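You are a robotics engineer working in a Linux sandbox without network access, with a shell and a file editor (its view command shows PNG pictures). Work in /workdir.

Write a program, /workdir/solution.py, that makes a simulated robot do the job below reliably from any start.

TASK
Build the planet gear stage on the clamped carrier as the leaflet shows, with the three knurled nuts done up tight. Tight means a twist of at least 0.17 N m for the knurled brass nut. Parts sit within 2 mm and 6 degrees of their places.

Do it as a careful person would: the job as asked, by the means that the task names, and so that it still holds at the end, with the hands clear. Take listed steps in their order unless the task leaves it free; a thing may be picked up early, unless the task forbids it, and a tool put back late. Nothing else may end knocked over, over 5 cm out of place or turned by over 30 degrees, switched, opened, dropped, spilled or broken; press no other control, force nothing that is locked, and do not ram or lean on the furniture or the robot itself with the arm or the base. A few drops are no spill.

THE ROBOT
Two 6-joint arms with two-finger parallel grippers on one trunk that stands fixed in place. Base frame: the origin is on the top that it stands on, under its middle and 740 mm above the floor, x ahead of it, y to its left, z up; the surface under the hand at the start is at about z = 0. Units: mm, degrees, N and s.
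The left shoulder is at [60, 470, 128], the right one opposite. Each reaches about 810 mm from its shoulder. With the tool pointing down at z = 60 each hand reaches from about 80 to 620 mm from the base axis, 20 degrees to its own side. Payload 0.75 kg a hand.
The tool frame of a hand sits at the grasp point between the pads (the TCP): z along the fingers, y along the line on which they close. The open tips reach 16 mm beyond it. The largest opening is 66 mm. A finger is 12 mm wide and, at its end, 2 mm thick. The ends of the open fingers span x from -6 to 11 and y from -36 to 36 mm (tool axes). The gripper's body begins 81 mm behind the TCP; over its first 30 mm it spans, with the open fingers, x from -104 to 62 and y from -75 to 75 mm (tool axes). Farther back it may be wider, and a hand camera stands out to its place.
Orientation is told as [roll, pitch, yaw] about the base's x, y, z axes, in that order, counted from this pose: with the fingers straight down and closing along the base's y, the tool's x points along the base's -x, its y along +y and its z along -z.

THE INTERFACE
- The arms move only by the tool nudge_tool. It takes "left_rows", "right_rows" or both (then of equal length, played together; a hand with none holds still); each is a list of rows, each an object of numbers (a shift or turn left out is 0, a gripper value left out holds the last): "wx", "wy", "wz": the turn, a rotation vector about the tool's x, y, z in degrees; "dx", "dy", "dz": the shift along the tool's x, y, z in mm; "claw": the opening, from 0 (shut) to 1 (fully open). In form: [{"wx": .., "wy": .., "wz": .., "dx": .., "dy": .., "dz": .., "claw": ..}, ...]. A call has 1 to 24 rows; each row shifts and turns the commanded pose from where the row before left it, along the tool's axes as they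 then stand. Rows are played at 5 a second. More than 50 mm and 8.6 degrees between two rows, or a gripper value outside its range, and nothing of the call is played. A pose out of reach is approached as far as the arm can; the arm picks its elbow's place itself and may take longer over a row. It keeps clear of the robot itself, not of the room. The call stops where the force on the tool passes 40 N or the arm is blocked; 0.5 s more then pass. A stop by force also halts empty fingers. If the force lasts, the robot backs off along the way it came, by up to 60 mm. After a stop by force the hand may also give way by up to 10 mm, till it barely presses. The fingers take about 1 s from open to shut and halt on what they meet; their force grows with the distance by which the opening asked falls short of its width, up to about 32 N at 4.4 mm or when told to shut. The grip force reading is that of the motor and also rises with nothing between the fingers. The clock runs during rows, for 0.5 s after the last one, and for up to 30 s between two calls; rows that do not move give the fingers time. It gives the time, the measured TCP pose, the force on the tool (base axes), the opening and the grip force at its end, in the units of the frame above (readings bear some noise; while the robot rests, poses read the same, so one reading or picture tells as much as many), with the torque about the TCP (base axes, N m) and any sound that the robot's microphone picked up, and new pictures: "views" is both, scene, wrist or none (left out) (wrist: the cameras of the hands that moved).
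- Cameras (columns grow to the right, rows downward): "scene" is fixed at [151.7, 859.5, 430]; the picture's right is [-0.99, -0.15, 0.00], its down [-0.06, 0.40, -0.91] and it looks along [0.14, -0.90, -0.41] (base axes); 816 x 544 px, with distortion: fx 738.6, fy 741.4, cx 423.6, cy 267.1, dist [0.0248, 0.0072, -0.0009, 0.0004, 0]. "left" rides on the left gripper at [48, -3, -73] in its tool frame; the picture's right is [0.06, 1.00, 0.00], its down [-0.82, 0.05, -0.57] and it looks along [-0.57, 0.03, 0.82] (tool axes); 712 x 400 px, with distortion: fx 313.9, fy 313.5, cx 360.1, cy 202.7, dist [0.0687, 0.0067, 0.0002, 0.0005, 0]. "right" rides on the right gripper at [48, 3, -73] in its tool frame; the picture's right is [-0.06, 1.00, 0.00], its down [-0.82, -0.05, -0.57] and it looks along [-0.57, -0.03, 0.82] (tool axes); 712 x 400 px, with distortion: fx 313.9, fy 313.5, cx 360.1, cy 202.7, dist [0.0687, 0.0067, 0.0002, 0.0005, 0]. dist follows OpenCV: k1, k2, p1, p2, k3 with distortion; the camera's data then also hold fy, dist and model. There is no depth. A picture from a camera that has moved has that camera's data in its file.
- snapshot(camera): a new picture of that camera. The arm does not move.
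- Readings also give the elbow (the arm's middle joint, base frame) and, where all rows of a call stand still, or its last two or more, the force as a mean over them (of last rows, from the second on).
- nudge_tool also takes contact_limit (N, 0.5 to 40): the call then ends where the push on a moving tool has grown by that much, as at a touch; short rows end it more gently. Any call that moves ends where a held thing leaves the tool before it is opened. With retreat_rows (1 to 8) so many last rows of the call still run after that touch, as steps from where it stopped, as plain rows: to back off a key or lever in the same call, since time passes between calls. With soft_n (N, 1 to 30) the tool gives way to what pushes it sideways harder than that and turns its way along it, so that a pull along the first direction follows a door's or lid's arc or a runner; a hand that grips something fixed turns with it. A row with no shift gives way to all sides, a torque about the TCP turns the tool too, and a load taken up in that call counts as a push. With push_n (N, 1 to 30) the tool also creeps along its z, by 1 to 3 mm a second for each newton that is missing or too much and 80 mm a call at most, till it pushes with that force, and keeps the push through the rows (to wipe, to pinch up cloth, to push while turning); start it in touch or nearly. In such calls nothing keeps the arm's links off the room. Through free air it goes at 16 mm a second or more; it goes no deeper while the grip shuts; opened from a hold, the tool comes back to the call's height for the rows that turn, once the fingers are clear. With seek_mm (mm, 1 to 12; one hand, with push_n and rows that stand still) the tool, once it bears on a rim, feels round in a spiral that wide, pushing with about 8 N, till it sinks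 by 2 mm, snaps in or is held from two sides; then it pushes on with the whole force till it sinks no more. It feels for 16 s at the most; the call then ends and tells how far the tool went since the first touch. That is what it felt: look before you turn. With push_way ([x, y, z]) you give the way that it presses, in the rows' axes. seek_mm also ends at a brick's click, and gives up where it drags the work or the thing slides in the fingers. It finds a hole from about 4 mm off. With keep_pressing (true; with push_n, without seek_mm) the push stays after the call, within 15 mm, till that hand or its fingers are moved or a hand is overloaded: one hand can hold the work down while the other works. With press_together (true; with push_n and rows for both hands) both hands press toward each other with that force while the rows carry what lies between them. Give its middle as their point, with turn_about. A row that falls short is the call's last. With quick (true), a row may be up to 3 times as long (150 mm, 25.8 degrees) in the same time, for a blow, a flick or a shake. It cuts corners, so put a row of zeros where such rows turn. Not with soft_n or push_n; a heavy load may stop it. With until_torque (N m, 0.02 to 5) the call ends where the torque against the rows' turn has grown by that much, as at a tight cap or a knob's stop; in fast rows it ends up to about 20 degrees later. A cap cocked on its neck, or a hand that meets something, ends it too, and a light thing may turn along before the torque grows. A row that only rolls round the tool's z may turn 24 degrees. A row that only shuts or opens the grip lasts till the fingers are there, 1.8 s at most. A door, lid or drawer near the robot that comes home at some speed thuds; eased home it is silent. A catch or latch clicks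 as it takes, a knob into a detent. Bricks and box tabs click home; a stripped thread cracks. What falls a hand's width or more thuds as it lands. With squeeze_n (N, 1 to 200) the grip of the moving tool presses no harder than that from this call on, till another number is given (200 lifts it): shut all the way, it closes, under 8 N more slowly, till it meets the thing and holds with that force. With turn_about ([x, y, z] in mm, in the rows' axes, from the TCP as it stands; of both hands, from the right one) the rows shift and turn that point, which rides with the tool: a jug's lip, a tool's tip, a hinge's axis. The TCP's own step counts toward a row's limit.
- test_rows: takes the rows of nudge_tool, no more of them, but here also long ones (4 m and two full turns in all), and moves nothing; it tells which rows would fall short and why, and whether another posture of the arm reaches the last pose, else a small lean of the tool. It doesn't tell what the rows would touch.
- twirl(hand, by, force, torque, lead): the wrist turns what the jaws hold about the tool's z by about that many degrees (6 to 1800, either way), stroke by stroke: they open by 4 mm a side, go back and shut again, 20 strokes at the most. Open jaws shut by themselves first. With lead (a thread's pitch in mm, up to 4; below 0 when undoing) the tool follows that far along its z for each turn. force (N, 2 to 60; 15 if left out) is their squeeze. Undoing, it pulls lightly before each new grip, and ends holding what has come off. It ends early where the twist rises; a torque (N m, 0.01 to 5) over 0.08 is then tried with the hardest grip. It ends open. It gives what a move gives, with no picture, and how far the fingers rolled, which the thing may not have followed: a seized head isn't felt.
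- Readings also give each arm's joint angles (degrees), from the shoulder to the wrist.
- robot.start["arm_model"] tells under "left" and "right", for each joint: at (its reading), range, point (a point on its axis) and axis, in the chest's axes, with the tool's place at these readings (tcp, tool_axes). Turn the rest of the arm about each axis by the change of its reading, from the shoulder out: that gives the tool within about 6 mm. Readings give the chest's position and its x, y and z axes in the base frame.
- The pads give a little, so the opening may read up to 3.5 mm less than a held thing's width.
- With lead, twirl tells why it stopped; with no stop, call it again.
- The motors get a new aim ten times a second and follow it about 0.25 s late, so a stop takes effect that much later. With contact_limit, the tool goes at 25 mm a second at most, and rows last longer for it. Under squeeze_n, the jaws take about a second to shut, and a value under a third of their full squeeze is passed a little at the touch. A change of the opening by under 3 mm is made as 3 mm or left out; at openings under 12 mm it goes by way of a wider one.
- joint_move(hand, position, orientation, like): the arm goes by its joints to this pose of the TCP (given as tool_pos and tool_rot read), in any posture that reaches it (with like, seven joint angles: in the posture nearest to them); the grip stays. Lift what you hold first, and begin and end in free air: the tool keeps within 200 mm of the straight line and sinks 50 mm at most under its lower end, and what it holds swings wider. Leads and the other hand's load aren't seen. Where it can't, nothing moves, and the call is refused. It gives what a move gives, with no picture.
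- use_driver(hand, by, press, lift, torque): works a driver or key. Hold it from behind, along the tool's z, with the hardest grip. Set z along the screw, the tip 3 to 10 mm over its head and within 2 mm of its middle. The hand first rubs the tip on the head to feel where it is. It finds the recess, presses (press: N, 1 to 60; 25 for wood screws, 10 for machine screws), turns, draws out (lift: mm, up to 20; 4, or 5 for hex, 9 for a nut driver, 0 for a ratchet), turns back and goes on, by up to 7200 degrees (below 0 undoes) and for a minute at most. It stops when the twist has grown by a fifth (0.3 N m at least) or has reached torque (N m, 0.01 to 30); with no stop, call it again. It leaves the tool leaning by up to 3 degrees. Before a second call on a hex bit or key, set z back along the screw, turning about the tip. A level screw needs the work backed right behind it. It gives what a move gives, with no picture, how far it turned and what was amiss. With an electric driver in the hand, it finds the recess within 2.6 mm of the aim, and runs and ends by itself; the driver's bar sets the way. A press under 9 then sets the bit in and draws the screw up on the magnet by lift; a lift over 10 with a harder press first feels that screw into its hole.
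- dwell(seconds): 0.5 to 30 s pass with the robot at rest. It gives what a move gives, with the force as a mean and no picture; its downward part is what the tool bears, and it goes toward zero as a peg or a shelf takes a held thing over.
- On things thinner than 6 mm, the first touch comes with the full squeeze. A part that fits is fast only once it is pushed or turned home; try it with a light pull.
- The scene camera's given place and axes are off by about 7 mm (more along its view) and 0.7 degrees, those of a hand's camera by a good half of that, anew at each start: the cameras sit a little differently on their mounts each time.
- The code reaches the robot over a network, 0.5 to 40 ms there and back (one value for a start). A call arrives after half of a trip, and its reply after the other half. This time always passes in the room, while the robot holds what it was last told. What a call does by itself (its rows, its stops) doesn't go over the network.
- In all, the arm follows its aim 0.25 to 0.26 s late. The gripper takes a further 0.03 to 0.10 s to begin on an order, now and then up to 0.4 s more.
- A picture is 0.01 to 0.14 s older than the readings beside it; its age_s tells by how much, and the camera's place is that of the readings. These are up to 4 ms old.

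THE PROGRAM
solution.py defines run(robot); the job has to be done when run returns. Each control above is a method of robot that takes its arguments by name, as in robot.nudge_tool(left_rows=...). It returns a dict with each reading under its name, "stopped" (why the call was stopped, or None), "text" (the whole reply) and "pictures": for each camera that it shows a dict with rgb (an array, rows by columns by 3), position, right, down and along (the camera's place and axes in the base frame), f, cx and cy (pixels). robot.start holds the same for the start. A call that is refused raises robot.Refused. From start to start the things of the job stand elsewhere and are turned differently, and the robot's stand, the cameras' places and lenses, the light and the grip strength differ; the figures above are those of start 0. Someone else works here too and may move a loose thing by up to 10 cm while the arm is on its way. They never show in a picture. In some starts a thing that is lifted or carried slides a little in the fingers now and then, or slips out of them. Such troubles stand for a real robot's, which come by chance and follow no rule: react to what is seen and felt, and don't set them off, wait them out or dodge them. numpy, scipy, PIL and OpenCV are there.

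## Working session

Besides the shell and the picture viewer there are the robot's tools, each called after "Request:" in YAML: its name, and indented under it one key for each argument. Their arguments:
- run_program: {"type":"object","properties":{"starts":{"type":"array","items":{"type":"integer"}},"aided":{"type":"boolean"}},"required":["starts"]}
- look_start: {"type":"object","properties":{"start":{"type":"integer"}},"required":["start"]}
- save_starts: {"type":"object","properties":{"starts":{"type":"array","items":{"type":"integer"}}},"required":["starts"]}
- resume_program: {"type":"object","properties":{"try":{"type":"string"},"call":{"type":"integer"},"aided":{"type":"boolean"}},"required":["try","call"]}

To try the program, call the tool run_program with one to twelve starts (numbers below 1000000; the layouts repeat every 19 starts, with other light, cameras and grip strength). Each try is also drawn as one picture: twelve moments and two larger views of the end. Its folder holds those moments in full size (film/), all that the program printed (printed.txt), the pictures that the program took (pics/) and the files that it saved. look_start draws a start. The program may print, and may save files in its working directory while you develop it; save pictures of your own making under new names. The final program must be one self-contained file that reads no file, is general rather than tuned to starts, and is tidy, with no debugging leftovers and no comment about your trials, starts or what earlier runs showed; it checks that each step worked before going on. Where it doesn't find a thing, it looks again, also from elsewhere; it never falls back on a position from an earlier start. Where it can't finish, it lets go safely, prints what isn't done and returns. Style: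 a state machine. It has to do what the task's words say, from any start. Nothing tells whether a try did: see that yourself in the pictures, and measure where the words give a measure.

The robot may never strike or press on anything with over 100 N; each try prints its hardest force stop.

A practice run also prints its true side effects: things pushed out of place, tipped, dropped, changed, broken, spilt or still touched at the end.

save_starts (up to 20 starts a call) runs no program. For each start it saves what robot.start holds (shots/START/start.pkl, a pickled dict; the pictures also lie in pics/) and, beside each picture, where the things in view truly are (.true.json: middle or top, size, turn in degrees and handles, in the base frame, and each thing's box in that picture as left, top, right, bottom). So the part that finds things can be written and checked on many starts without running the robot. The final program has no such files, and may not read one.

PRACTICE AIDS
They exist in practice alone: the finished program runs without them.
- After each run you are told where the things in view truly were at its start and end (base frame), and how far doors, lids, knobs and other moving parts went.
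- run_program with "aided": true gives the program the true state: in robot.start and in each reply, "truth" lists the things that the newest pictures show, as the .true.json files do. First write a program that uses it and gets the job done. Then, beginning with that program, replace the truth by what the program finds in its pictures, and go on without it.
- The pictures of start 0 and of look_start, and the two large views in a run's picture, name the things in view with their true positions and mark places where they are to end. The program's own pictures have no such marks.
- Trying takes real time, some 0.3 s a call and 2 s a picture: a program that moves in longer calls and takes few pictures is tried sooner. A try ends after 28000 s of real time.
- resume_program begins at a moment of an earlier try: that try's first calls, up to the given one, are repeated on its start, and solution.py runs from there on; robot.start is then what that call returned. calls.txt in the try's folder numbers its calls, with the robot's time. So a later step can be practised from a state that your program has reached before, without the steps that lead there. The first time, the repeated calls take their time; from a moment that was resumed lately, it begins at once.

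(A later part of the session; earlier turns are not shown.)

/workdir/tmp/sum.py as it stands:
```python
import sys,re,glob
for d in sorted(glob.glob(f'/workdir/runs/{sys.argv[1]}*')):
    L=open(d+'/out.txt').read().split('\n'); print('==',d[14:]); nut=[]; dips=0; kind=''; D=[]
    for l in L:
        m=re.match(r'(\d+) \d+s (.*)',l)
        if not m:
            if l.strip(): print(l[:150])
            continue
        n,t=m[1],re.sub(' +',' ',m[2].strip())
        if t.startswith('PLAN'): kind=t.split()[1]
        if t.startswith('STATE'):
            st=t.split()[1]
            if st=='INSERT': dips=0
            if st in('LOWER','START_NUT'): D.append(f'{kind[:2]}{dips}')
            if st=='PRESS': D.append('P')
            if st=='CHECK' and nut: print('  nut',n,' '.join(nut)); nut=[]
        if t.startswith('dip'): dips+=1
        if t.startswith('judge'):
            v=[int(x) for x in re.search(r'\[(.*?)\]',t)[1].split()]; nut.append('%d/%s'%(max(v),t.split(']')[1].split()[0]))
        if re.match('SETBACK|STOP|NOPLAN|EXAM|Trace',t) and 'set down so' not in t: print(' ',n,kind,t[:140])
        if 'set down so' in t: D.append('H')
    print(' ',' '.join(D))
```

Request:
run_program:
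  starts: [143,145,146,147]
  aided: true

```text
start 143: the program ran to its end; ended at 1856 s after 594 calls; force stops 1, the hardest at 40 N; side effects: none; picture: runs/024_start143/film.png
truly, at the start (base frame, mm): planet pin middle [417.0, 367.0, 20.0], turned 136.0 degrees; flanged bronze bush middle [437.0, 91.0, 10.0], turned -134.0 degrees; planet gear middle [340.0, 140.0, 8.0], turned -32.0 degrees; planet pin middle [355.0, 196.0, 20.0], turned -33.0 degrees; flanged bronze bush middle [448.0, -28.0, 10.0], turned -167.0 degrees; planet gear middle [261.0, 215.0, 8.0], turned -43.0 degrees; planet pin middle [179.0, 131.0, 20.0], turned 108.0 degrees; flanged bronze bush middle [181.0, 352.0, 10.0], turned -139.0 degrees; planet gear middle [491.0, 166.0, 8.0], turned 22.0 degrees; toothed ring gear middle [181.0, -158.0, 9.0], turned 171.0 degrees; sun gear shaft middle [402.0, -197.0, 27.0], turned -44.0 degrees; carrier top plate middle [409.0, -446.0, 9.0], turned 53.0 degrees; sun shaft bearing middle [399.0, -325.0, 4.0], turned 94.0 degrees; knurled brass nut middle [496.0, -137.0, 11.0], turned 176.0 degrees; knurled brass nut middle [446.0, -348.0, 11.0], turned 21.0 degrees; knurled brass nut middle [287.0, -264.0, 11.0], turned 34.0 degrees
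truly, at the end (base frame, mm): planet pin middle [322.0, -2.0, 32.0], turned 146.0 degrees; flanged bronze bush middle [362.0, -25.0, 34.0], turned -111.0 degrees; planet gear middle [362.0, -26.0, 34.0], turned -98.0 degrees; planet pin middle [362.0, -25.0, 32.0], turned -101.0 degrees; planet gear middle [322.0, -1.0, 34.0], turned -26.0 degrees; flanged bronze bush middle [322.0, -1.0, 34.0], turned -93.0 degrees; planet gear middle [322.0, -49.0, 34.0], turned -16.0 degrees; toothed ring gear middle [334.0, -24.0, 33.0], turned -136.0 degrees; sun gear shaft middle [335.0, -25.0, 41.0], turned -3.0 degrees; carrier top plate middle [335.0, -25.0, 53.0], turned 150.0 degrees; sun shaft bearing middle [335.0, -25.0, 63.0], turned 94.0 degrees; knurled brass nut middle [496.0, -137.0, 11.0], turned 176.0 degrees; knurled brass nut middle [446.0, -348.0, 11.0], turned 21.0 degrees; knurled brass nut middle [349.0, 0.0, 69.0], turned -17.0 degrees; safety goggles middle [655.0, 425.0, 37.0], turned -105.0 degrees
Not done: nut, nut, nut. Stopped at the nut, as None.
2575 1856

start 145: the program ran to its end; ended at 1647 s after 478 calls; force stops 0; side effects: none; picture: runs/024_start145/film.png
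truly, at the start (base frame, mm): planet pin middle [239.0, 257.0, 20.0], turned -127.0 degrees; flanged bronze bush middle [378.0, -81.0, 10.0], turned -87.0 degrees; planet gear middle [257.0, 188.0, 8.0], turned 134.0 degrees; planet pin middle [88.0, 198.0, 20.0], turned 69.0 degrees; flanged bronze bush middle [137.0, 50.0, 10.0], turned -58.0 degrees; planet gear middle [128.0, 312.0, 8.0], turned 52.0 degrees; planet pin middle [200.0, 81.0, 20.0], turned 65.0 degrees; flanged bronze bush middle [277.0, 105.0, 10.0], turned 131.0 degrees; planet gear middle [148.0, 213.0, 8.0], turned 109.0 degrees; toothed ring gear middle [36.0, -276.0, 9.0], turned -72.0 degrees; sun gear shaft middle [298.0, -414.0, 27.0], turned 7.0 degrees; carrier top plate middle [488.0, -384.0, 9.0], turned 72.0 degrees; sun shaft bearing middle [172.0, -94.0, 4.0], turned 125.0 degrees; knurled brass nut middle [305.0, -331.0, 11.0], turned -137.0 degrees; knurled brass nut middle [144.0, -289.0, 11.0], turned -1.0 degrees; knurled brass nut middle [351.0, -205.0, 11.0], turned 62.0 degrees
truly, at the end (base frame, mm): planet pin middle [272.0, -98.0, 32.0], turned -101.0 degrees; flanged bronze bush middle [312.0, -75.0, 34.0], turned -180.0 degrees; planet gear middle [312.0, -75.0, 34.0], turned 153.0 degrees; planet pin middle [271.0, -51.0, 32.0], turned 146.0 degrees; planet gear middle [272.0, -98.0, 34.0], turned -108.0 degrees; planet pin middle [312.0, -75.0, 32.0], turned 124.0 degrees; flanged bronze bush middle [271.0, -51.0, 34.0], turned 1.0 degrees; planet gear middle [271.0, -51.0, 34.0], turned 58.0 degrees; toothed ring gear middle [187.0, -107.0, 22.0], turned -14.0 degrees; sun gear shaft middle [298.0, -414.0, 27.0], turned 7.0 degrees; carrier top plate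 middle [488.0, -384.0, 9.0], turned 72.0 degrees; sun shaft bearing middle [205.0, -76.0, 4.0], turned 111.0 degrees; knurled brass nut middle [305.0, -331.0, 11.0], turned -137.0 degrees; knurled brass nut middle [144.0, -289.0, 11.0], turned -1.0 degrees; knurled brass nut middle [351.0, -205.0, 11.0], turned 62.0 degrees; masking tape middle [605.0, -545.0, 13.0], turned -80.0 degrees
Not done: ring, sun, plate, bearing, nut, nut, nut. Stopped at the ring, as it was not found.
2111 1646

start 146: the program ran to its end; ended at 1271 s after 492 calls; force stops 0; side effects: none; picture: runs/024_start146/film.png
truly, at the start (base frame, mm): planet pin middle [480.0, 300.0, 20.0], turned 66.0 degrees; flanged bronze bush middle [318.0, -179.0, 10.0], turned -39.0 degrees; planet gear middle [474.0, 39.0, 8.0], turned 153.0 degrees; planet pin middle [469.0, 145.0, 20.0], turned 141.0 degrees; flanged bronze bush middle [308.0, 278.0, 10.0], turned -79.0 degrees; planet gear middle [269.0, 231.0, 8.0], turned 7.0 degrees; planet pin middle [329.0, 428.0, 20.0], turned -32.0 degrees; flanged bronze bush middle [451.0, -29.0, 10.0], turned 37.0 degrees; planet gear middle [232.0, 291.0, 8.0], turned 65.0 degrees; toothed ring gear middle [434.0, -427.0, 9.0], turned 131.0 degrees; sun gear shaft middle [249.0, -273.0, 27.0], turned -144.0 degrees; carrier top plate middle [236.0, -424.0, 9.0], turned 179.0 degrees; sun shaft bearing middle [394.0, -162.0, 4.0], turned 81.0 degrees; knurled brass nut middle [79.0, -220.0, 11.0], turned 95.0 degrees; knurled brass nut middle [504.0, -192.0, 11.0], turned 74.0 degrees; knurled brass nut middle [240.0, -212.0, 11.0], turned 52.0 degrees
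truly, at the end (base frame, mm): planet pin middle [321.0, -2.0, 32.0], turned 140.0 degrees; flanged bronze bush middle [362.0, -25.0, 34.0], turned 53.0 degrees; planet gear middle [321.0, -48.0, 34.0], turned 156.0 degrees; planet pin middle [321.0, -48.0, 32.0], turned 11.0 degrees; flanged bronze bush middle [321.0, -2.0, 34.0], turned 154.0 degrees; planet gear middle [362.0, -25.0, 34.0], turned 88.0 degrees; planet pin middle [362.0, -25.0, 32.0], turned -77.0 degrees; flanged bronze bush middle [321.0, -48.0, 34.0], turned 132.0 degrees; planet gear middle [321.0, -2.0, 34.0], turned 109.0 degrees; toothed ring gear middle [334.0, -25.0, 33.0], turned -170.0 degrees; sun gear shaft middle [335.0, -25.0, 41.0], turned -136.0 degrees; carrier top plate middle [335.0, -25.0, 53.0], turned -90.0 degrees; sun shaft bearing middle [335.0, -25.0, 58.0], turned 90.0 degrees; knurled brass nut middle [79.0, -220.0, 11.0], turned 95.0 degrees; knurled brass nut middle [504.0, -192.0, 11.0], turned 74.0 degrees; knurled brass nut middle [349.0, 0.0, 69.0], turned 7.0 degrees
Not done: nut, nut, nut. Stopped at the nut, as None.
1775 1271

start 147: the program ran to its end; ended at 1147 s after 425 calls; force stops 0; side effects: none; picture: runs/024_start147/film.png
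truly, at the start (base frame, mm): planet pin middle [188.0, 344.0, 20.0], turned 96.0 degrees; flanged bronze bush middle [278.0, 230.0, 10.0], turned -178.0 degrees; planet gear middle [361.0, 391.0, 8.0], turned 127.0 degrees; planet pin middle [197.0, 149.0, 20.0], turned 9.0 degrees; flanged bronze bush middle [430.0, 195.0, 10.0], turned 74.0 degrees; planet gear middle [483.0, 85.0, 8.0], turned 66.0 degrees; planet pin middle [492.0, 251.0, 20.0], turned 82.0 degrees; flanged bronze bush middle [326.0, 217.0, 10.0], turned -134.0 degrees; toothed ring gear middle [284.0, -87.0, 9.0], turned -111.0 degrees; sun gear shaft middle [260.0, 75.0, 27.0], turned -74.0 degrees; carrier top plate middle [297.0, -232.0, 9.0], turned 122.0 degrees; sun shaft bearing middle [400.0, -166.0, 4.0], turned 136.0 degrees; knurled brass nut middle [211.0, 65.0, 11.0], turned -29.0 degrees; knurled brass nut middle [183.0, -248.0, 11.0], turned -29.0 degrees; knurled brass nut middle [133.0, -307.0, 11.0], turned 101.0 degrees; leaflet middle [647.0, 109.0, 133.0], turned -89.0 degrees
truly, at the end (base frame, mm): planet pin middle [322.0, 98.0, 32.0], turned 146.0 degrees; planet gear middle [362.0, 75.0, 34.0], turned 42.0 degrees; planet gear middle [322.0, 51.0, 34.0], turned -174.0 degrees; planet pin middle [322.0, 51.0, 32.0], turned -157.0 degrees; planet gear middle [322.0, 98.0, 34.0], turned -179.0 degrees; toothed ring gear middle [336.0, 75.0, 33.0], turned -162.0 degrees; sun gear shaft middle [335.0, 75.0, 41.0], turned -20.0 degrees; carrier top plate middle [335.0, 75.0, 53.0], turned 150.0 degrees; sun shaft bearing middle [335.0, 75.0, 63.0], turned 177.0 degrees; knurled brass nut middle [349.0, 100.0, 69.0], turned 30.0 degrees; knurled brass nut middle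 [183.0, -248.0, 11.0], turned -29.0 degrees; knurled brass nut middle [133.0, -307.0, 11.0], turned 101.0 degrees; safety goggles middle [655.0, 525.0, 37.0], turned -105.0 degrees
Not done: nut, nut, nut. Stopped at the nut, as None.
1639 1148
```

```bash
cd /workdir && ls && ls src && wc -l src/* && python tmp/sum.py 024
```

```text
dev
mk.sh
old
pics
runs
shots
solution.py
src
start0
tmp
00_head.py
10_geometry.py
20_edges.py
30_fingers.py
40_shapes.py
45_spotting.py
50_kinematics.py
60_arm.py
65_table.py
70_plan.py
80_job.py
    12 src/00_head.py
    99 src/10_geometry.py
   301 src/20_edges.py
    61 src/30_fingers.py
   166 src/40_shapes.py
   210 src/45_spotting.py
   150 src/50_kinematics.py
   249 src/60_arm.py
   238 src/65_table.py
   218 src/70_plan.py
   666 src/80_job.py
  2370 total
== 024_start143
  172 ring SETBACK 1 it slipped from the fingers at [ 191.5 -205.9 110.6]
  181 ring SETBACK 2 it slipped from the fingers at [ 190.5 -202.9 109. ]
  214 sun SETBACK 1 it slipped from the fingers at [ 405.6 -199.3 156.9]
  222 sun EXAMINED sun 107 heading 123 [520.2 -42.3 12.7] level 0.0 score 0.55 truly [([517.0, -38.0, 13.0], 108, -160.0)]
  228 sun EXAMINED sun 86 heading -23 [ 561.7 -186. 14.2] level 0.0 score 0.45 truly [([517.0, -38.0, 13.0], 108, -160.0)]
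  231 sun EXAMINED sun 45 heading -54 [ 370. -110.4 72.3] level 49.7 score 0.08 truly [([517.0, -38.0, 13.0], 108, -160.0)]
  234 sun EXAMINED sun 51 heading -84 [366.3 40.9 20.9] level 0.0 score 0.53 truly [([517.0, -38.0, 13.0], 108, -160.0)]
  236 sun EXAMINED sun 0 heading 0 [ 456.3 -275.9 27. ] level 0.0 score 0.36 truly [([517.0, -38.0, 13.0], 108, -160.0)]
  239 sun EXAMINED sun 100 heading 104 [ 540.5 -176.5 12.7] level 0.0 score 0.48 truly [([517.0, -38.0, 13.0], 108, -160.0)]
  243 sun EXAMINED sun 0 heading 0 [376.8 15.6 27. ] level 0.0 score 0.28 truly [([517.0, -38.0, 13.0], 108, -160.0)]
  247 sun EXAMINED sun 0 heading 0 [ 251.5 -172.7 52.7] level 25.7 score 0.07 truly [([517.0, -38.0, 13.0], 108, -160.0)]
  251 sun EXAMINED sun 0 heading 0 [ 184. -127.5 38.5] level 11.5 score 0.05 truly [([517.0, -38.0, 13.0], 108, -160.0)]
  254 sun EXAMINED sun 0 heading 0 [ 280.9 -111.7 27. ] level 0.0 score 0.32 truly [([517.0, -38.0, 13.0], 108, -160.0)]
  259 sun EXAMINED sun 90 heading -18 [ 592.7 -192.8 13. ] level 0.0 score 0.48 truly [([517.0, -38.0, 13.0], 108, -160.0)]
  262 sun EXAMINED sun 51 heading 156 [ 404.6 -330.5 40.8] level 19.9 score 0.03 truly [([517.0, -38.0, 13.0], 108, -160.0)]
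  268 sun EXAMINED sun 118 heading -102 [548.6 204.2 17.1] level 0.0 score 0.49 truly [([517.0, -38.0, 13.0], 108, -160.0)]
  271 sun EXAMINED sun 121 heading -176 [603.1 364.8 37.8] level 19.6 score 0.47 truly [([517.0, -38.0, 13.0], 108, -160.0)]
  274 sun EXAMINED sun 107 heading 50 [610.3 481.2 12.7] level 0.0 score 0.53 truly [([517.0, -38.0, 13.0], 108, -160.0)]
  276 sun EXAMINED sun 149 heading -122 [646.7 485.4 46.7] level 21.0 score 0.49 truly [([517.0, -38.0, 13.0], 108, -160.0)]
  278 sun EXAMINED sun 107 heading 128 [589.8 380.5 12.7] level 0.0 score 0.50 truly [([517.0, -38.0, 13.0], 108, -160.0)]
  280 sun EXAMINED sun 124 heading -117 [587.4 428.9 19.7] level 0.4 score 0.46 truly [([517.0, -38.0, 13.0], 108, -160.0)]
  284 sun EXAMINED sun 114 heading 94 [546.4 74.1 15.5] level 0.0 score 0.47 truly [([517.0, -38.0, 13.0], 108, -160.0)]
  289 sun EXAMINED sun 107 heading 123 [517.2 -42.7 12.7] level 0.0 score 0.56 truly [([517.0, -38.0, 13.0], 108, -160.0)]
  298 sun EXAMINED sun 0 heading 0 [281. 52.6 27. ] level 0.0 score 0.34 truly [([517.0, -38.0, 13.0], 108, -160.0)]
  298 sun NOPLAN sun []
  298 sun SETBACK 7 it was not found at [235. 25.4 136.3]
  305 sun EXAMINED sun 107 heading 122 [519. -41.7 12.7] level 0.0 score 0.57 truly [([517.0, -38.0, 13.0], 108, -160.0)]
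  309 sun EXAMINED sun 0 heading 0 [269.1 -15.4 27. ] level 0.0 score 0.02 truly [([517.0, -38.0, 13.0], 108, -160.0)]
  315 sun EXAMINED sun 83 heading -23 [ 561.7 -185.9 15. ] level 0.0 score 0.44 truly [([517.0, -38.0, 13.0], 108, -160.0)]
  318 sun EXAMINED sun 107 heading 28 [ 352. -114.7 22.7] level 10.0 score 0.01 truly [([517.0, -38.0, 13.0], 108, -160.0)]
  321 sun EXAMINED sun 62 heading -84 [365.3 40.8 19.5] level 0.0 score 0.53 truly [([517.0, -38.0, 13.0], 108, -160.0)]
  325 sun EXAMINED sun 110 heading -6 [ 744.1 -192.6 22.5] level 8.6 score 0.47 truly [([527.0, -28.0, 13.0], 108, 102.0)]
  331 sun EXAMINED sun 131 heading 174 [ 136. -479.5 21.5] level 0.0 score 0.49 truly [([527.0, -28.0, 13.0], 108, 102.0)]
  336 sun EXAMINED sun 117 heading 12 [621.9 227.4 16.7] level 0.0 score 0.48 truly [([527.0, -28.0, 13.0], 108, 102.0)]
  339 sun EXAMINED sun 121 heading 154 [593.6 369.2 31. ] level 12.8 score 0.47 truly [([527.0, -28.0, 13.0], 108, 102.0)]
  341 sun EXAMINED sun 121 heading -152 [621.2 486.7 18.2] level 0.0 score 0.47 truly [([527.0, -28.0, 13.0], 108, 102.0)]
  343 sun EXAMINED sun 108 heading 36 [657.2 504.6 13.1] level 0.0 score 0.46 truly [([527.0, -28.0, 13.0], 108, 102.0)]
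  345 sun EXAMINED sun 107 heading -142 [610.6 482.3 12.7] level 0.0 score 0.49 truly [([527.0, -28.0, 13.0], 108, 102.0)]
  347 sun EXAMINED sun 107 heading -24 [597.3 373. 12.7] level 0.0 score 0.50 truly [([527.0, -28.0, 13.0], 108, 102.0)]
  349 sun EXAMINED sun 90 heading -32 [605.6 371.1 13. ] level 0.0 score 0.51 truly [([527.0, -28.0, 13.0], 108, 102.0)]
  352 sun EXAMINED sun 132 heading 82 [593.5 454.1 21.8] level 0.0 score 0.46 truly [([527.0, -28.0, 13.0], 108, 102.0)]
  356 sun EXAMINED sun 121 heading -120 [646.8 484.4 35.3] level 17.1 score 0.45 truly [([527.0, -28.0, 13.0], 108, 102.0)]
  358 sun EXAMINED sun 118 heading -61 [608.2 372.1 17.1] level 0.0 score 0.49 truly [([527.0, -28.0, 13.0], 108, 102.0)]
  361 sun EXAMINED sun 107 heading 86 [269.7 37.2 22.7] level 10.0 score 0.11 truly [([527.0, -28.0, 13.0], 108, 102.0)]
  371 sun EXAMINED sun 0 heading 0 [ 282.5 -109.9 27. ] level 0.0 score 0.24 truly [([527.0, -28.0, 13.0], 108, 102.0)]
  375 sun EXAMINED sun 90 heading -14 [ 137.7 -425.3 13. ] level 0.0 score 0.55 truly [([527.0, -28.0, 13.0], 108, 102.0)]
  379 sun EXAMINED sun 0 heading 0 [ 460.9 -282.9 27. ] level 0.0 score 0.29 truly [([527.0, -28.0, 13.0], 108, 102.0)]
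  383 sun EXAMINED sun 107 heading 147 [529. -32.3 12.7] level 0.0 score 0.78 truly [([527.0, -28.0, 13.0], 108, 102.0)]
  396 sun SETBACK 8 it could not be stood up at [508.7 159.8 90.4]
  399 sun EXAMINED sun 90 heading -117 [472.4 136.4 13. ] level 0.0 score 0.80 truly [([472.0, 141.0, 14.0], 90, 153.0)]
  404 sun SETBACK 9 the right hand cannot reach [488. 137. 22.] at [466. 113.1 18.8]
  406 sun SETBACK 10 the right hand cannot reach [488. 137. 22.] at [465.4 115.5 145.9]
  410 sun EXAMINED sun 90 heading -118 [472.4 136. 13. ] level 0.0 score 0.80 truly [([472.0, 141.0, 14.0], 90, 153.0)]
  415 sun SETBACK 11 the right hand cannot reach [485. 132. 22.] at [464.2 114.9 19. ]
  417 sun SETBACK 12 the right hand cannot reach [485. 132. 22.] at [463.9 117. 144. ]
  421 sun EXAMINED sun 90 heading -116 [472.7 136.1 13. ] level 0.0 score 0.79 truly [([472.0, 141.0, 14.0], 90, 153.0)]
  427 sun STOP stopped in row 9 (right hand): the force on the tool passed its limit at 40 N (the readings are from after the []
  427 sun SETBACK 13 the right arm was stopped on its way down at [477.2 102.6 47.3]
  429 sun SETBACK 14 the right arm was stopped on its way down at [472.1 108.4 144.1]
  434 sun EXAMINED sun 90 heading -117 [472.2 136.1 13. ] level 0.0 score 0.80 truly [([472.0, 141.0, 14.0], 90, 153.0)]
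  445 sun SETBACK 15 it could not be stood up at [343.8 208. 57.9]
  448 sun EXAMINED sun 90 heading -120 [363.7 196.5 13. ] level 0.0 score 0.82 truly [([362.0, 202.0, 14.0], 90, 150.0)]
  453 sun SETBACK 16 the right hand cannot reach [383. 203. 22.] at [352.1 186.3 19.6]
  455 sun SETBACK 17 the right hand cannot reach [383. 203. 22.] at [347.4 189.3 151.3]
  459 sun EXAMINED sun 90 heading -120 [363.3 197.3 13. ] level 0.0 score 0.82 truly [([362.0, 202.0, 14.0], 90, 150.0)]
  471 sun SETBACK 18 it could not be stood up at [350.7 214.6 86.3]
  474 sun EXAMINED sun 0 heading 0 [344.1 211.4 27. ] level 0.0 score 0.72 truly [([342.0, 215.0, 27.0], 0, 61.0)]
  pi2 pi2 pi2 bu2 bu3 P bu2 pl2 pl3 pl2 ri2 su3 pl2 be2 nu2
== 024_start145
  171 ring SETBACK 1 it slipped from the fingers at [ 65.2 -237.9 113.9]
  181 ring SETBACK 2 it slipped from the fingers at [ 65. -227.2 112.2]
  191 ring SETBACK 3 it slipped from the fingers at [220.7 -76.1 122.2]
  198 ring EXAMINED ring 0 heading 0 [ 189.2 -109.7 9. ] level 0.0 score 0.49 truly [([187.0, -107.0, 22.0], 14, -14.0)]
  202 ring EXAMINED ring 0 heading 0 [243.5 -97.6 23.1] level 14.1 score 0.26 truly [([187.0, -107.0, 22.0], 14, -14.0)]
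  207 ring EXAMINED ring 0 heading 0 [193.2 -93.3 9. ] level 0.0 score 0.36 truly [([187.0, -107.0, 22.0], 14, -14.0)]
  211 ring EXAMINED ring 0 heading 0 [455.1 49.2 22.3] level 13.3 score 0.24 truly [([187.0, -107.0, 22.0], 14, -14.0)]
  216 ring EXAMINED ring 0 heading 0 [ 188.9 -107.6 9. ] level 0.0 score 0.52 truly [([187.0, -107.0, 22.0], 14, -14.0)]
  224 ring EXAMINED ring 0 heading 0 [ 248.1 -120.1 30. ] level 21.0 score 0.29 truly [([187.0, -107.0, 22.0], 14, -14.0)]
  226 ring EXAMINED ring 0 heading 0 [244.3 -40.6 9. ] level 0.0 score 0.25 truly [([187.0, -107.0, 22.0], 14, -14.0)]
  230 ring EXAMINED ring 0 heading 0 [ 188.9 -107.2 9. ] level 0.0 score 0.42 truly [([187.0, -107.0, 22.0], 14, -14.0)]
  236 ring EXAMINED ring 0 heading 0 [600.2 347.5 24.6] level 15.6 score 0.25 truly [([187.0, -107.0, 22.0], 14, -14.0)]
  239 ring EXAMINED ring 0 heading 0 [560.8 445.4 31.3] level 22.3 score 0.15 truly [([187.0, -107.0, 22.0], 14, -14.0)]
  242 ring EXAMINED ring 0 heading 0 [584.5 409.3 22.5] level 13.5 score 0.20 truly [([187.0, -107.0, 22.0], 14, -14.0)]
  244 ring EXAMINED ring 0 heading 0 [572.7 329.7 34. ] level 25.0 score 0.10 truly [([187.0, -107.0, 22.0], 14, -14.0)]
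  246 ring EXAMINED ring 0 heading 0 [572.7 365.2 9. ] level 0.0 score 0.29 truly [([187.0, -107.0, 22.0], 14, -14.0)]
  249 ring EXAMINED ring 0 heading 0 [535.2 406.1 9. ] level 0.0 score 0.10 truly [([187.0, -107.0, 22.0], 14, -14.0)]
  251 ring EXAMINED ring 0 heading 0 [570. 362.7 22.9] level 13.9 score 0.19 truly [([187.0, -107.0, 22.0], 14, -14.0)]
  253 ring EXAMINED ring 0 heading 0 [557.1 418.4 27.5] level 18.5 score 0.10 truly [([187.0, -107.0, 22.0], 14, -14.0)]
  260 ring EXAMINED ring 0 heading 0 [578. 422.8 9. ] level 0.0 score 0.21 truly [([187.0, -107.0, 22.0], 14, -14.0)]
  262 ring NOPLAN ring []
  262 ring SETBACK 9 it was not found at [ 501.8 -626.8 245.6]
  267 ring EXAMINED ring 0 heading 0 [ 308.8 -184.1 35.1] level 26.1 score 0.15 truly [([187.0, -107.0, 22.0], 14, -14.0)]
  270 ring EXAMINED ring 0 heading 0 [290.3 -39.8 9. ] level 0.0 score 0.21 truly [([187.0, -107.0, 22.0], 14, -14.0)]
  275 ring EXAMINED ring 0 heading 0 [471.6 53.4 9. ] level 0.0 score 0.37 truly [([187.0, -107.0, 22.0], 14, -14.0)]
  278 ring EXAMINED ring 0 heading 0 [570.5 413. 19.1] level 10.1 score 0.23 truly [([187.0, -107.0, 22.0], 14, -14.0)]
  280 ring EXAMINED ring 0 heading 0 [561.6 449.7 33. ] level 24.0 score 0.13 truly [([187.0, -107.0, 22.0], 14, -14.0)]
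  283 ring EXAMINED ring 0 heading 0 [534.2 386.2 26.6] level 17.6 score 0.13 truly [([187.0, -107.0, 22.0], 14, -14.0)]
  285 ring EXAMINED ring 0 heading 0 [542.6 394.7 35.4] level 26.4 score 0.07 truly [([187.0, -107.0, 22.0], 14, -14.0)]
  287 ring EXAMINED ring 0 heading 0 [570.7 355. 29.9] level 20.9 score 0.21 truly [([187.0, -107.0, 22.0], 14, -14.0)]
  291 ring EXAMINED ring 0 heading 0 [594.9 340.6 21.4] level 12.4 score 0.20 truly [([187.0, -107.0, 22.0], 14, -14.0)]
  297 ring EXAMINED ring 0 heading 0 [271.6 -38. 32.1] level 23.1 score 0.30 truly [([187.0, -107.0, 22.0], 14, -14.0)]
  300 ring EXAMINED ring 0 heading 0 [469.7 53.7 9. ] level 0.0 score 0.29 truly [([187.0, -107.0, 22.0], 14, -14.0)]
  305 ring EXAMINED ring 0 heading 0 [600.3 348.2 22.8] level 13.8 score 0.22 truly [([187.0, -107.0, 22.0], 14, -14.0)]
  307 ring EXAMINED ring 0 heading 0 [580.7 411.9 33.3] level 24.3 score 0.25 truly [([187.0, -107.0, 22.0], 14, -14.0)]
  310 ring EXAMINED ring 0 heading 0 [536.2 390.3 9. ] level 0.0 score 0.11 truly [([187.0, -107.0, 22.0], 14, -14.0)]
  316 ring STOP None ['right hand out of reach, approached as far as the arm can']
  316 ring SETBACK 10 the right arm was stopped on its way at [ 201.3 -457.9 96.4]
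  318 ring NOPLAN ring []
  318 ring SETBACK 16 it was not found at [ 202.6 -456.2 139.1]
  321 ring EXAMINED ring 0 heading 0 [ 291.5 -125.7 9. ] level 0.0 score 0.26 truly [([187.0, -107.0, 22.0], 14, -14.0)]
  326 ring EXAMINED ring 0 heading 0 [462.1 44.5 9. ] level 0.0 score 0.31 truly [([187.0, -107.0, 22.0], 14, -14.0)]
  330 ring EXAMINED ring 0 heading 0 [ 189.2 -110. 9. ] level 0.0 score 0.51 truly [([187.0, -107.0, 22.0], 14, -14.0)]
  335 ring EXAMINED ring 0 heading 0 [193. -92. 9.] level 0.0 score 0.36 truly [([187.0, -107.0, 22.0], 14, -14.0)]
  341 ring EXAMINED ring 0 heading 0 [ 257.8 -126. 33. ] level 24.0 score 0.24 truly [([187.0, -107.0, 22.0], 14, -14.0)]
  343 ring EXAMINED ring 0 heading 0 [263.3 -36.7 9. ] level 0.0 score 0.33 truly [([187.0, -107.0, 22.0], 14, -14.0)]
  347 ring EXAMINED ring 0 heading 0 [ 188.1 -107.1 9. ] level 0.0 score 0.44 truly [([187.0, -107.0, 22.0], 14, -14.0)]
  352 ring EXAMINED ring 0 heading 0 [ 183.7 -105.9 9. ] level 0.0 score 0.51 truly [([187.0, -107.0, 22.0], 14, -14.0)]
  357 ring EXAMINED ring 0 heading 0 [ 185.9 -115.5 9. ] level 0.0 score 0.53 truly [([187.0, -107.0, 22.0], 14, -14.0)]
  363 ring EXAMINED ring 0 heading 0 [553.9 360.9 9. ] level 0.0 score 0.14 truly [([187.0, -107.0, 22.0], 14, -14.0)]
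  365 ring EXAMINED ring 0 heading 0 [548.2 397.9 9. ] level 0.0 score 0.17 truly [([187.0, -107.0, 22.0], 14, -14.0)]
  367 ring EXAMINED ring 0 heading 0 [580.1 412.2 34. ] level 25.0 score 0.25 truly [([187.0, -107.0, 22.0], 14, -14.0)]
  370 ring EXAMINED ring 0 heading 0 [540.6 386.9 9. ] level 0.0 score 0.11 truly [([187.0, -107.0, 22.0], 14, -14.0)]
  373 ring EXAMINED ring 0 heading 0 [564.2 355.3 22.5] level 13.5 score 0.23 truly [([187.0, -107.0, 22.0], 14, -14.0)]
  376 ring EXAMINED ring 0 heading 0 [570.6 328.6 28.9] level 19.9 score 0.09 truly [([187.0, -107.0, 22.0], 14, -14.0)]
  378 ring EXAMINED ring 0 heading 0 [561.3 420.9 18.4] level 9.4 score 0.14 truly [([187.0, -107.0, 22.0], 14, -14.0)]
  386 ring EXAMINED ring 0 heading 0 [378.1 164.7 9. ] level 0.0 score 0.22 truly [([187.0, -107.0, 22.0], 14, -14.0)]
  390 ring EXAMINED ring 0 heading 0 [581.9 411.3 37.6] level 28.6 score 0.24 truly [([187.0, -107.0, 22.0], 14, -14.0)]
  395 ring EXAMINED ring 0 heading 0 [ 106.9 -490.2 9. ] level 0.0 score 0.26 truly [([187.0, -107.0, 22.0], 14, -14.0)]
  401 ring NOPLAN ring []
  401 ring SETBACK 22 it was not found at [ 164.1 -536.1 243.9]
  406 ring EXAMINED ring 0 heading 0 [465.4 46.9 19.5] level 10.5 score 0.33 truly [([187.0, -107.0, 22.0], 14, -14.0)]
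  410 ring EXAMINED ring 0 heading 0 [ 255.9 -112.3 9. ] level 0.0 score 0.30 truly [([187.0, -107.0, 22.0], 14, -14.0)]
  412 ring EXAMINED ring 0 heading 0 [274.4 -37.5 9. ] level 0.0 score 0.34 truly [([187.0, -107.0, 22.0], 14, -14.0)]
  416 ring EXAMINED ring 0 heading 0 [ 189.3 -107.8 9. ] level 0.0 score 0.41 truly [([187.0, -107.0, 22.0], 14, -14.0)]
  422 ring EXAMINED ring 0 heading 0 [200.4 -95.6 15.7] level 6.7 score 0.33 truly [([187.0, -107.0, 22.0], 14, -14.0)]
  428 ring EXAMINED ring 0 heading 0 [ 191.8 -108.7 9. ] level 0.0 score 0.53 truly [([187.0, -107.0, 22.0], 14, -14.0)]
  434 ring EXAMINED ring 0 heading 0 [ 454.7 -317.1 9. ] level 0.0 score 0.25 truly [([187.0, -107.0, 22.0], 14, -14.0)]
  439 ring EXAMINED ring 0 heading 0 [597.1 336.2 18.8] level 9.8 score 0.24 truly [([187.0, -107.0, 22.0], 14, -14.0)]
  442 ring EXAMINED ring 0 heading 0 [548.7 398.7 9. ] level 0.0 score 0.13 truly [([187.0, -107.0, 22.0], 14, -14.0)]
  444 ring EXAMINED ring 0 heading 0 [579.1 405.8 27.3] level 18.3 score 0.22 truly [([187.0, -107.0, 22.0], 14, -14.0)]
  448 ring EXAMINED ring 0 heading 0 [567. 363.4 26.8] level 17.8 score 0.20 truly [([187.0, -107.0, 22.0], 14, -14.0)]
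  450 ring EXAMINED ring 0 heading 0 [537.5 394.1 9. ] level 0.0 score 0.11 truly [([187.0, -107.0, 22.0], 14, -14.0)]
  454 ring EXAMINED ring 0 heading 0 [546.8 392.1 9. ] level 0.0 score 0.16 truly [([187.0, -107.0, 22.0], 14, -14.0)]
  461 ring EXAMINED ring 0 heading 0 [377.1 164.9 9. ] level 0.0 score 0.19 truly [([187.0, -107.0, 22.0], 14, -14.0)]
  471 ring EXAMINED ring 0 heading 0 [ 119.4 -498.5 27.4] level 18.4 score 0.23 truly [([187.0, -107.0, 22.0], 14, -14.0)]
  476 ring NOPLAN ring []
  476 ring SETBACK 28 it was not found at [ 146.7 -493.4 243.9]
  pi3 pi2 pi2 bu2 bu2 bu2 pl3 pl3 pl2
== 024_start146
  41 pin SETBACK 1 it jammed on its way down at [357. -29.3 143.4]
  42 pin SETBACK 2 it turned in the fingers at [353.3 -22.7 151.9]
  60 pin SETBACK 4 it jammed on its way down at [356.9 -28.2 142. ]
  68 pin SETBACK 5 it jammed on its way down at [352.3 -21.8 145.5]
  73 pin SETBACK 6 the left hand cannot reach [358. -30. 58.] at [356.9 -28.8 52. ]
  105 pin SETBACK 1 the fingers did not close on it at [364.1 145.4 39.3]
  109 pin EXAMINED pin 90 heading 0 [356.2 145.6 5. ] level 0.0 score 0.79 truly [([291.0, 146.0, 5.0], 90, 90.0), ([360.0, 147.0, 5.0], 90, 88.0)]
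  120 pin SETBACK 2 it could not be stood up at [464.3 134.5 72. ]
  124 pin EXAMINED pin 0 heading 0 [471.7 142.6 19.5] level 0.0 score 0.81 truly [([291.0, 146.0, 5.0], 90, 90.0), ([475.0, 142.0, 20.0], 180, -95.0)]
  130 pin SETBACK 3 it turned in the fingers at [475.7 140.9 148. ]
  137 pin SETBACK 5 it was not where it had been seen at [284.1 141.5 150.9]
  140 pin EXAMINED pin 90 heading 4 [287.5 143.9 5. ] level 0.0 score 0.77 truly [([291.0, 146.0, 5.0], 90, 90.0), ([480.0, 150.0, 5.0], 90, -51.0)]
  154 pin SETBACK 6 it could not be stood up at [231.6 121.4 83.7]
  157 pin EXAMINED pin 90 heading 39 [213.5 109.3 5. ] level 0.0 score 0.79 truly [([218.0, 112.0, 5.0], 90, -50.0), ([480.0, 150.0, 5.0], 90, -51.0)]
  169 pin SETBACK 7 it could not be stood up at [228.6 109.5 79.5]
  173 pin EXAMINED pin 0 heading 0 [221.8 110.9 19.5] level 0.0 score 0.67 truly [([225.0, 113.0, 20.0], 180, 145.0), ([480.0, 150.0, 5.0], 90, -51.0)
  190 pin SETBACK 8 it jammed on its way down at [313.8 -6.7 141.7]
  199 pin SETBACK 1 it was not where it had been seen at [460.9 164. 145.6]
  203 pin EXAMINED pin 90 heading 39 [474. 149.5 5. ] level 0.0 score 0.83 truly [([322.0, -2.0, 32.0], 180, 135.0), ([480.0, 150.0, 5.0], 90, -51.0)]
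  208 pin SETBACK 2 it slipped from the fingers at [492.4 160.7 112.4]
  214 pin EXAMINED pin 90 heading 21 [471.2 182.2 5. ] level 0.0 score 0.80 truly [([322.0, -2.0, 32.0], 180, 135.0), ([476.0, 183.0, 5.0], 90, 112.0)
  231 pin SETBACK 3 it could not be stood up at [511.5 187.3 60. ]
  234 pin EXAMINED pin 90 heading 57 [491.5 156.7 5. ] level 0.0 score 0.82 truly [([322.0, -2.0, 32.0], 180, 135.0), ([498.0, 157.0, 5.0], 90, 147.0)
  245 pin SETBACK 4 it could not be stood up at [498.6 197.1 73.7]
  248 pin EXAMINED pin 0 heading 0 [503.2 205.4 19.5] level 0.0 score 0.53 truly [([322.0, -2.0, 32.0], 180, 135.0)]
  326 planet SETBACK 1 it turned in the fingers at [269.7 226.9 129.1]
  354 planet SETBACK 1 it slipped from the fingers at [229. 286.7 120.8]
  361 planet EXAMINED planet 0 heading 0 [204.9 356.5 8. ] level 0.0 score 0.83 truly []
  pi2 H pi2 pi2 H pi2 H pi6 pi2 pi2 bu3 bu2 bu2 P H pl2 pl3 pl3 ri2 su2 pl3 be2 nu2
== 024_start147
  43 pin SETBACK 1 it jammed on its way down at [367.7 73.3 136.1]
  44 pin SETBACK 2 it turned in the fingers at [368.9 71.7 144.6]
  52 pin SETBACK 4 it was not where it had been seen at [225.6 149.8 66.9]
  56 pin EXAMINED pin 0 heading 0 [268.8 79.3 19.5] level 0.0 score 0.57 truly [([208.0, 144.0, 5.0], 90, 102.0)]
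  58 pin EXAMINED pin 90 heading 15 [212.7 145.2 5. ] level 0.0 score 0.70 truly [([208.0, 144.0, 5.0], 90, 102.0)]
  73 pin SETBACK 5 it could not be stood up at [238. 213.7 85. ]
  76 pin EXAMINED pin 90 heading 39 [221.7 204.5 5. ] level 0.0 score 0.65 truly [([217.0, 203.0, 5.0], 90, -56.0)]
  90 pin SETBACK 6 it could not be stood up at [227.3 243.9 79.7]
  93 pin EXAMINED pin 90 heading 28 [197.7 231.6 5. ] level 0.0 score 0.61 truly [([194.0, 230.0, 5.0], 90, 114.0)]
  94 pin SETBACK 7 it was not where it had been seen at [272.7 161.1 120.2]
  97 pin EXAMINED pin 90 heading 24 [197.8 232. 5. ] level 0.0 score 0.65 truly [([194.0, 230.0, 5.0], 90, 114.0)]
  111 pin SETBACK 8 it could not be stood up at [236.1 246.9 83.3]
  114 pin EXAMINED pin 90 heading 23 [214.4 237.4 5. ] level 0.0 score 0.65 truly [([210.0, 236.0, 5.0], 90, -68.0)]
  128 pin SETBACK 9 it could not be stood up at [234.2 246.6 83.8]
  131 pin EXAMINED pin 90 heading 21 [214.6 235. 5. ] level 0.0 score 0.64 truly [([211.0, 234.0, 5.0], 90, 113.0)]
  145 pin SETBACK 10 it could not be stood up at [231.9 246.8 79.4]
  148 pin EXAMINED pin 90 heading 24 [217. 240.2 5. ] level 0.0 score 0.65 truly [([213.0, 239.0, 5.0], 90, -65.0)]
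  161 pin SETBACK 11 it could not be stood up at [225.4 243. 78. ]
  164 pin EXAMINED pin 90 heading 26 [196.1 229.9 5. ] level 0.0 score 0.60 truly [([192.0, 228.0, 5.0], 90, 117.0)]
  178 pin SETBACK 12 it could not be stood up at [224.9 244.9 78.7]
  181 pin EXAMINED pin 90 heading 27 [203.3 236.2 5. ] level 0.0 score 0.61 truly [([200.0, 234.0, 5.0], 90, -64.0)]
  194 pin SETBACK 13 it could not be stood up at [231.1 246.6 70.8]
  197 pin EXAMINED pin 0 heading 0 [217. 240.4 19.5] level 0.0 score 0.65 truly [([212.0, 239.0, 20.0], 180, 130.0)]
  pi2 H pi4 pi3 pi3 bu8 bu2 bu3 pl3 pl4 pl2 ri2 su3 pl2 H be2 nu2
```

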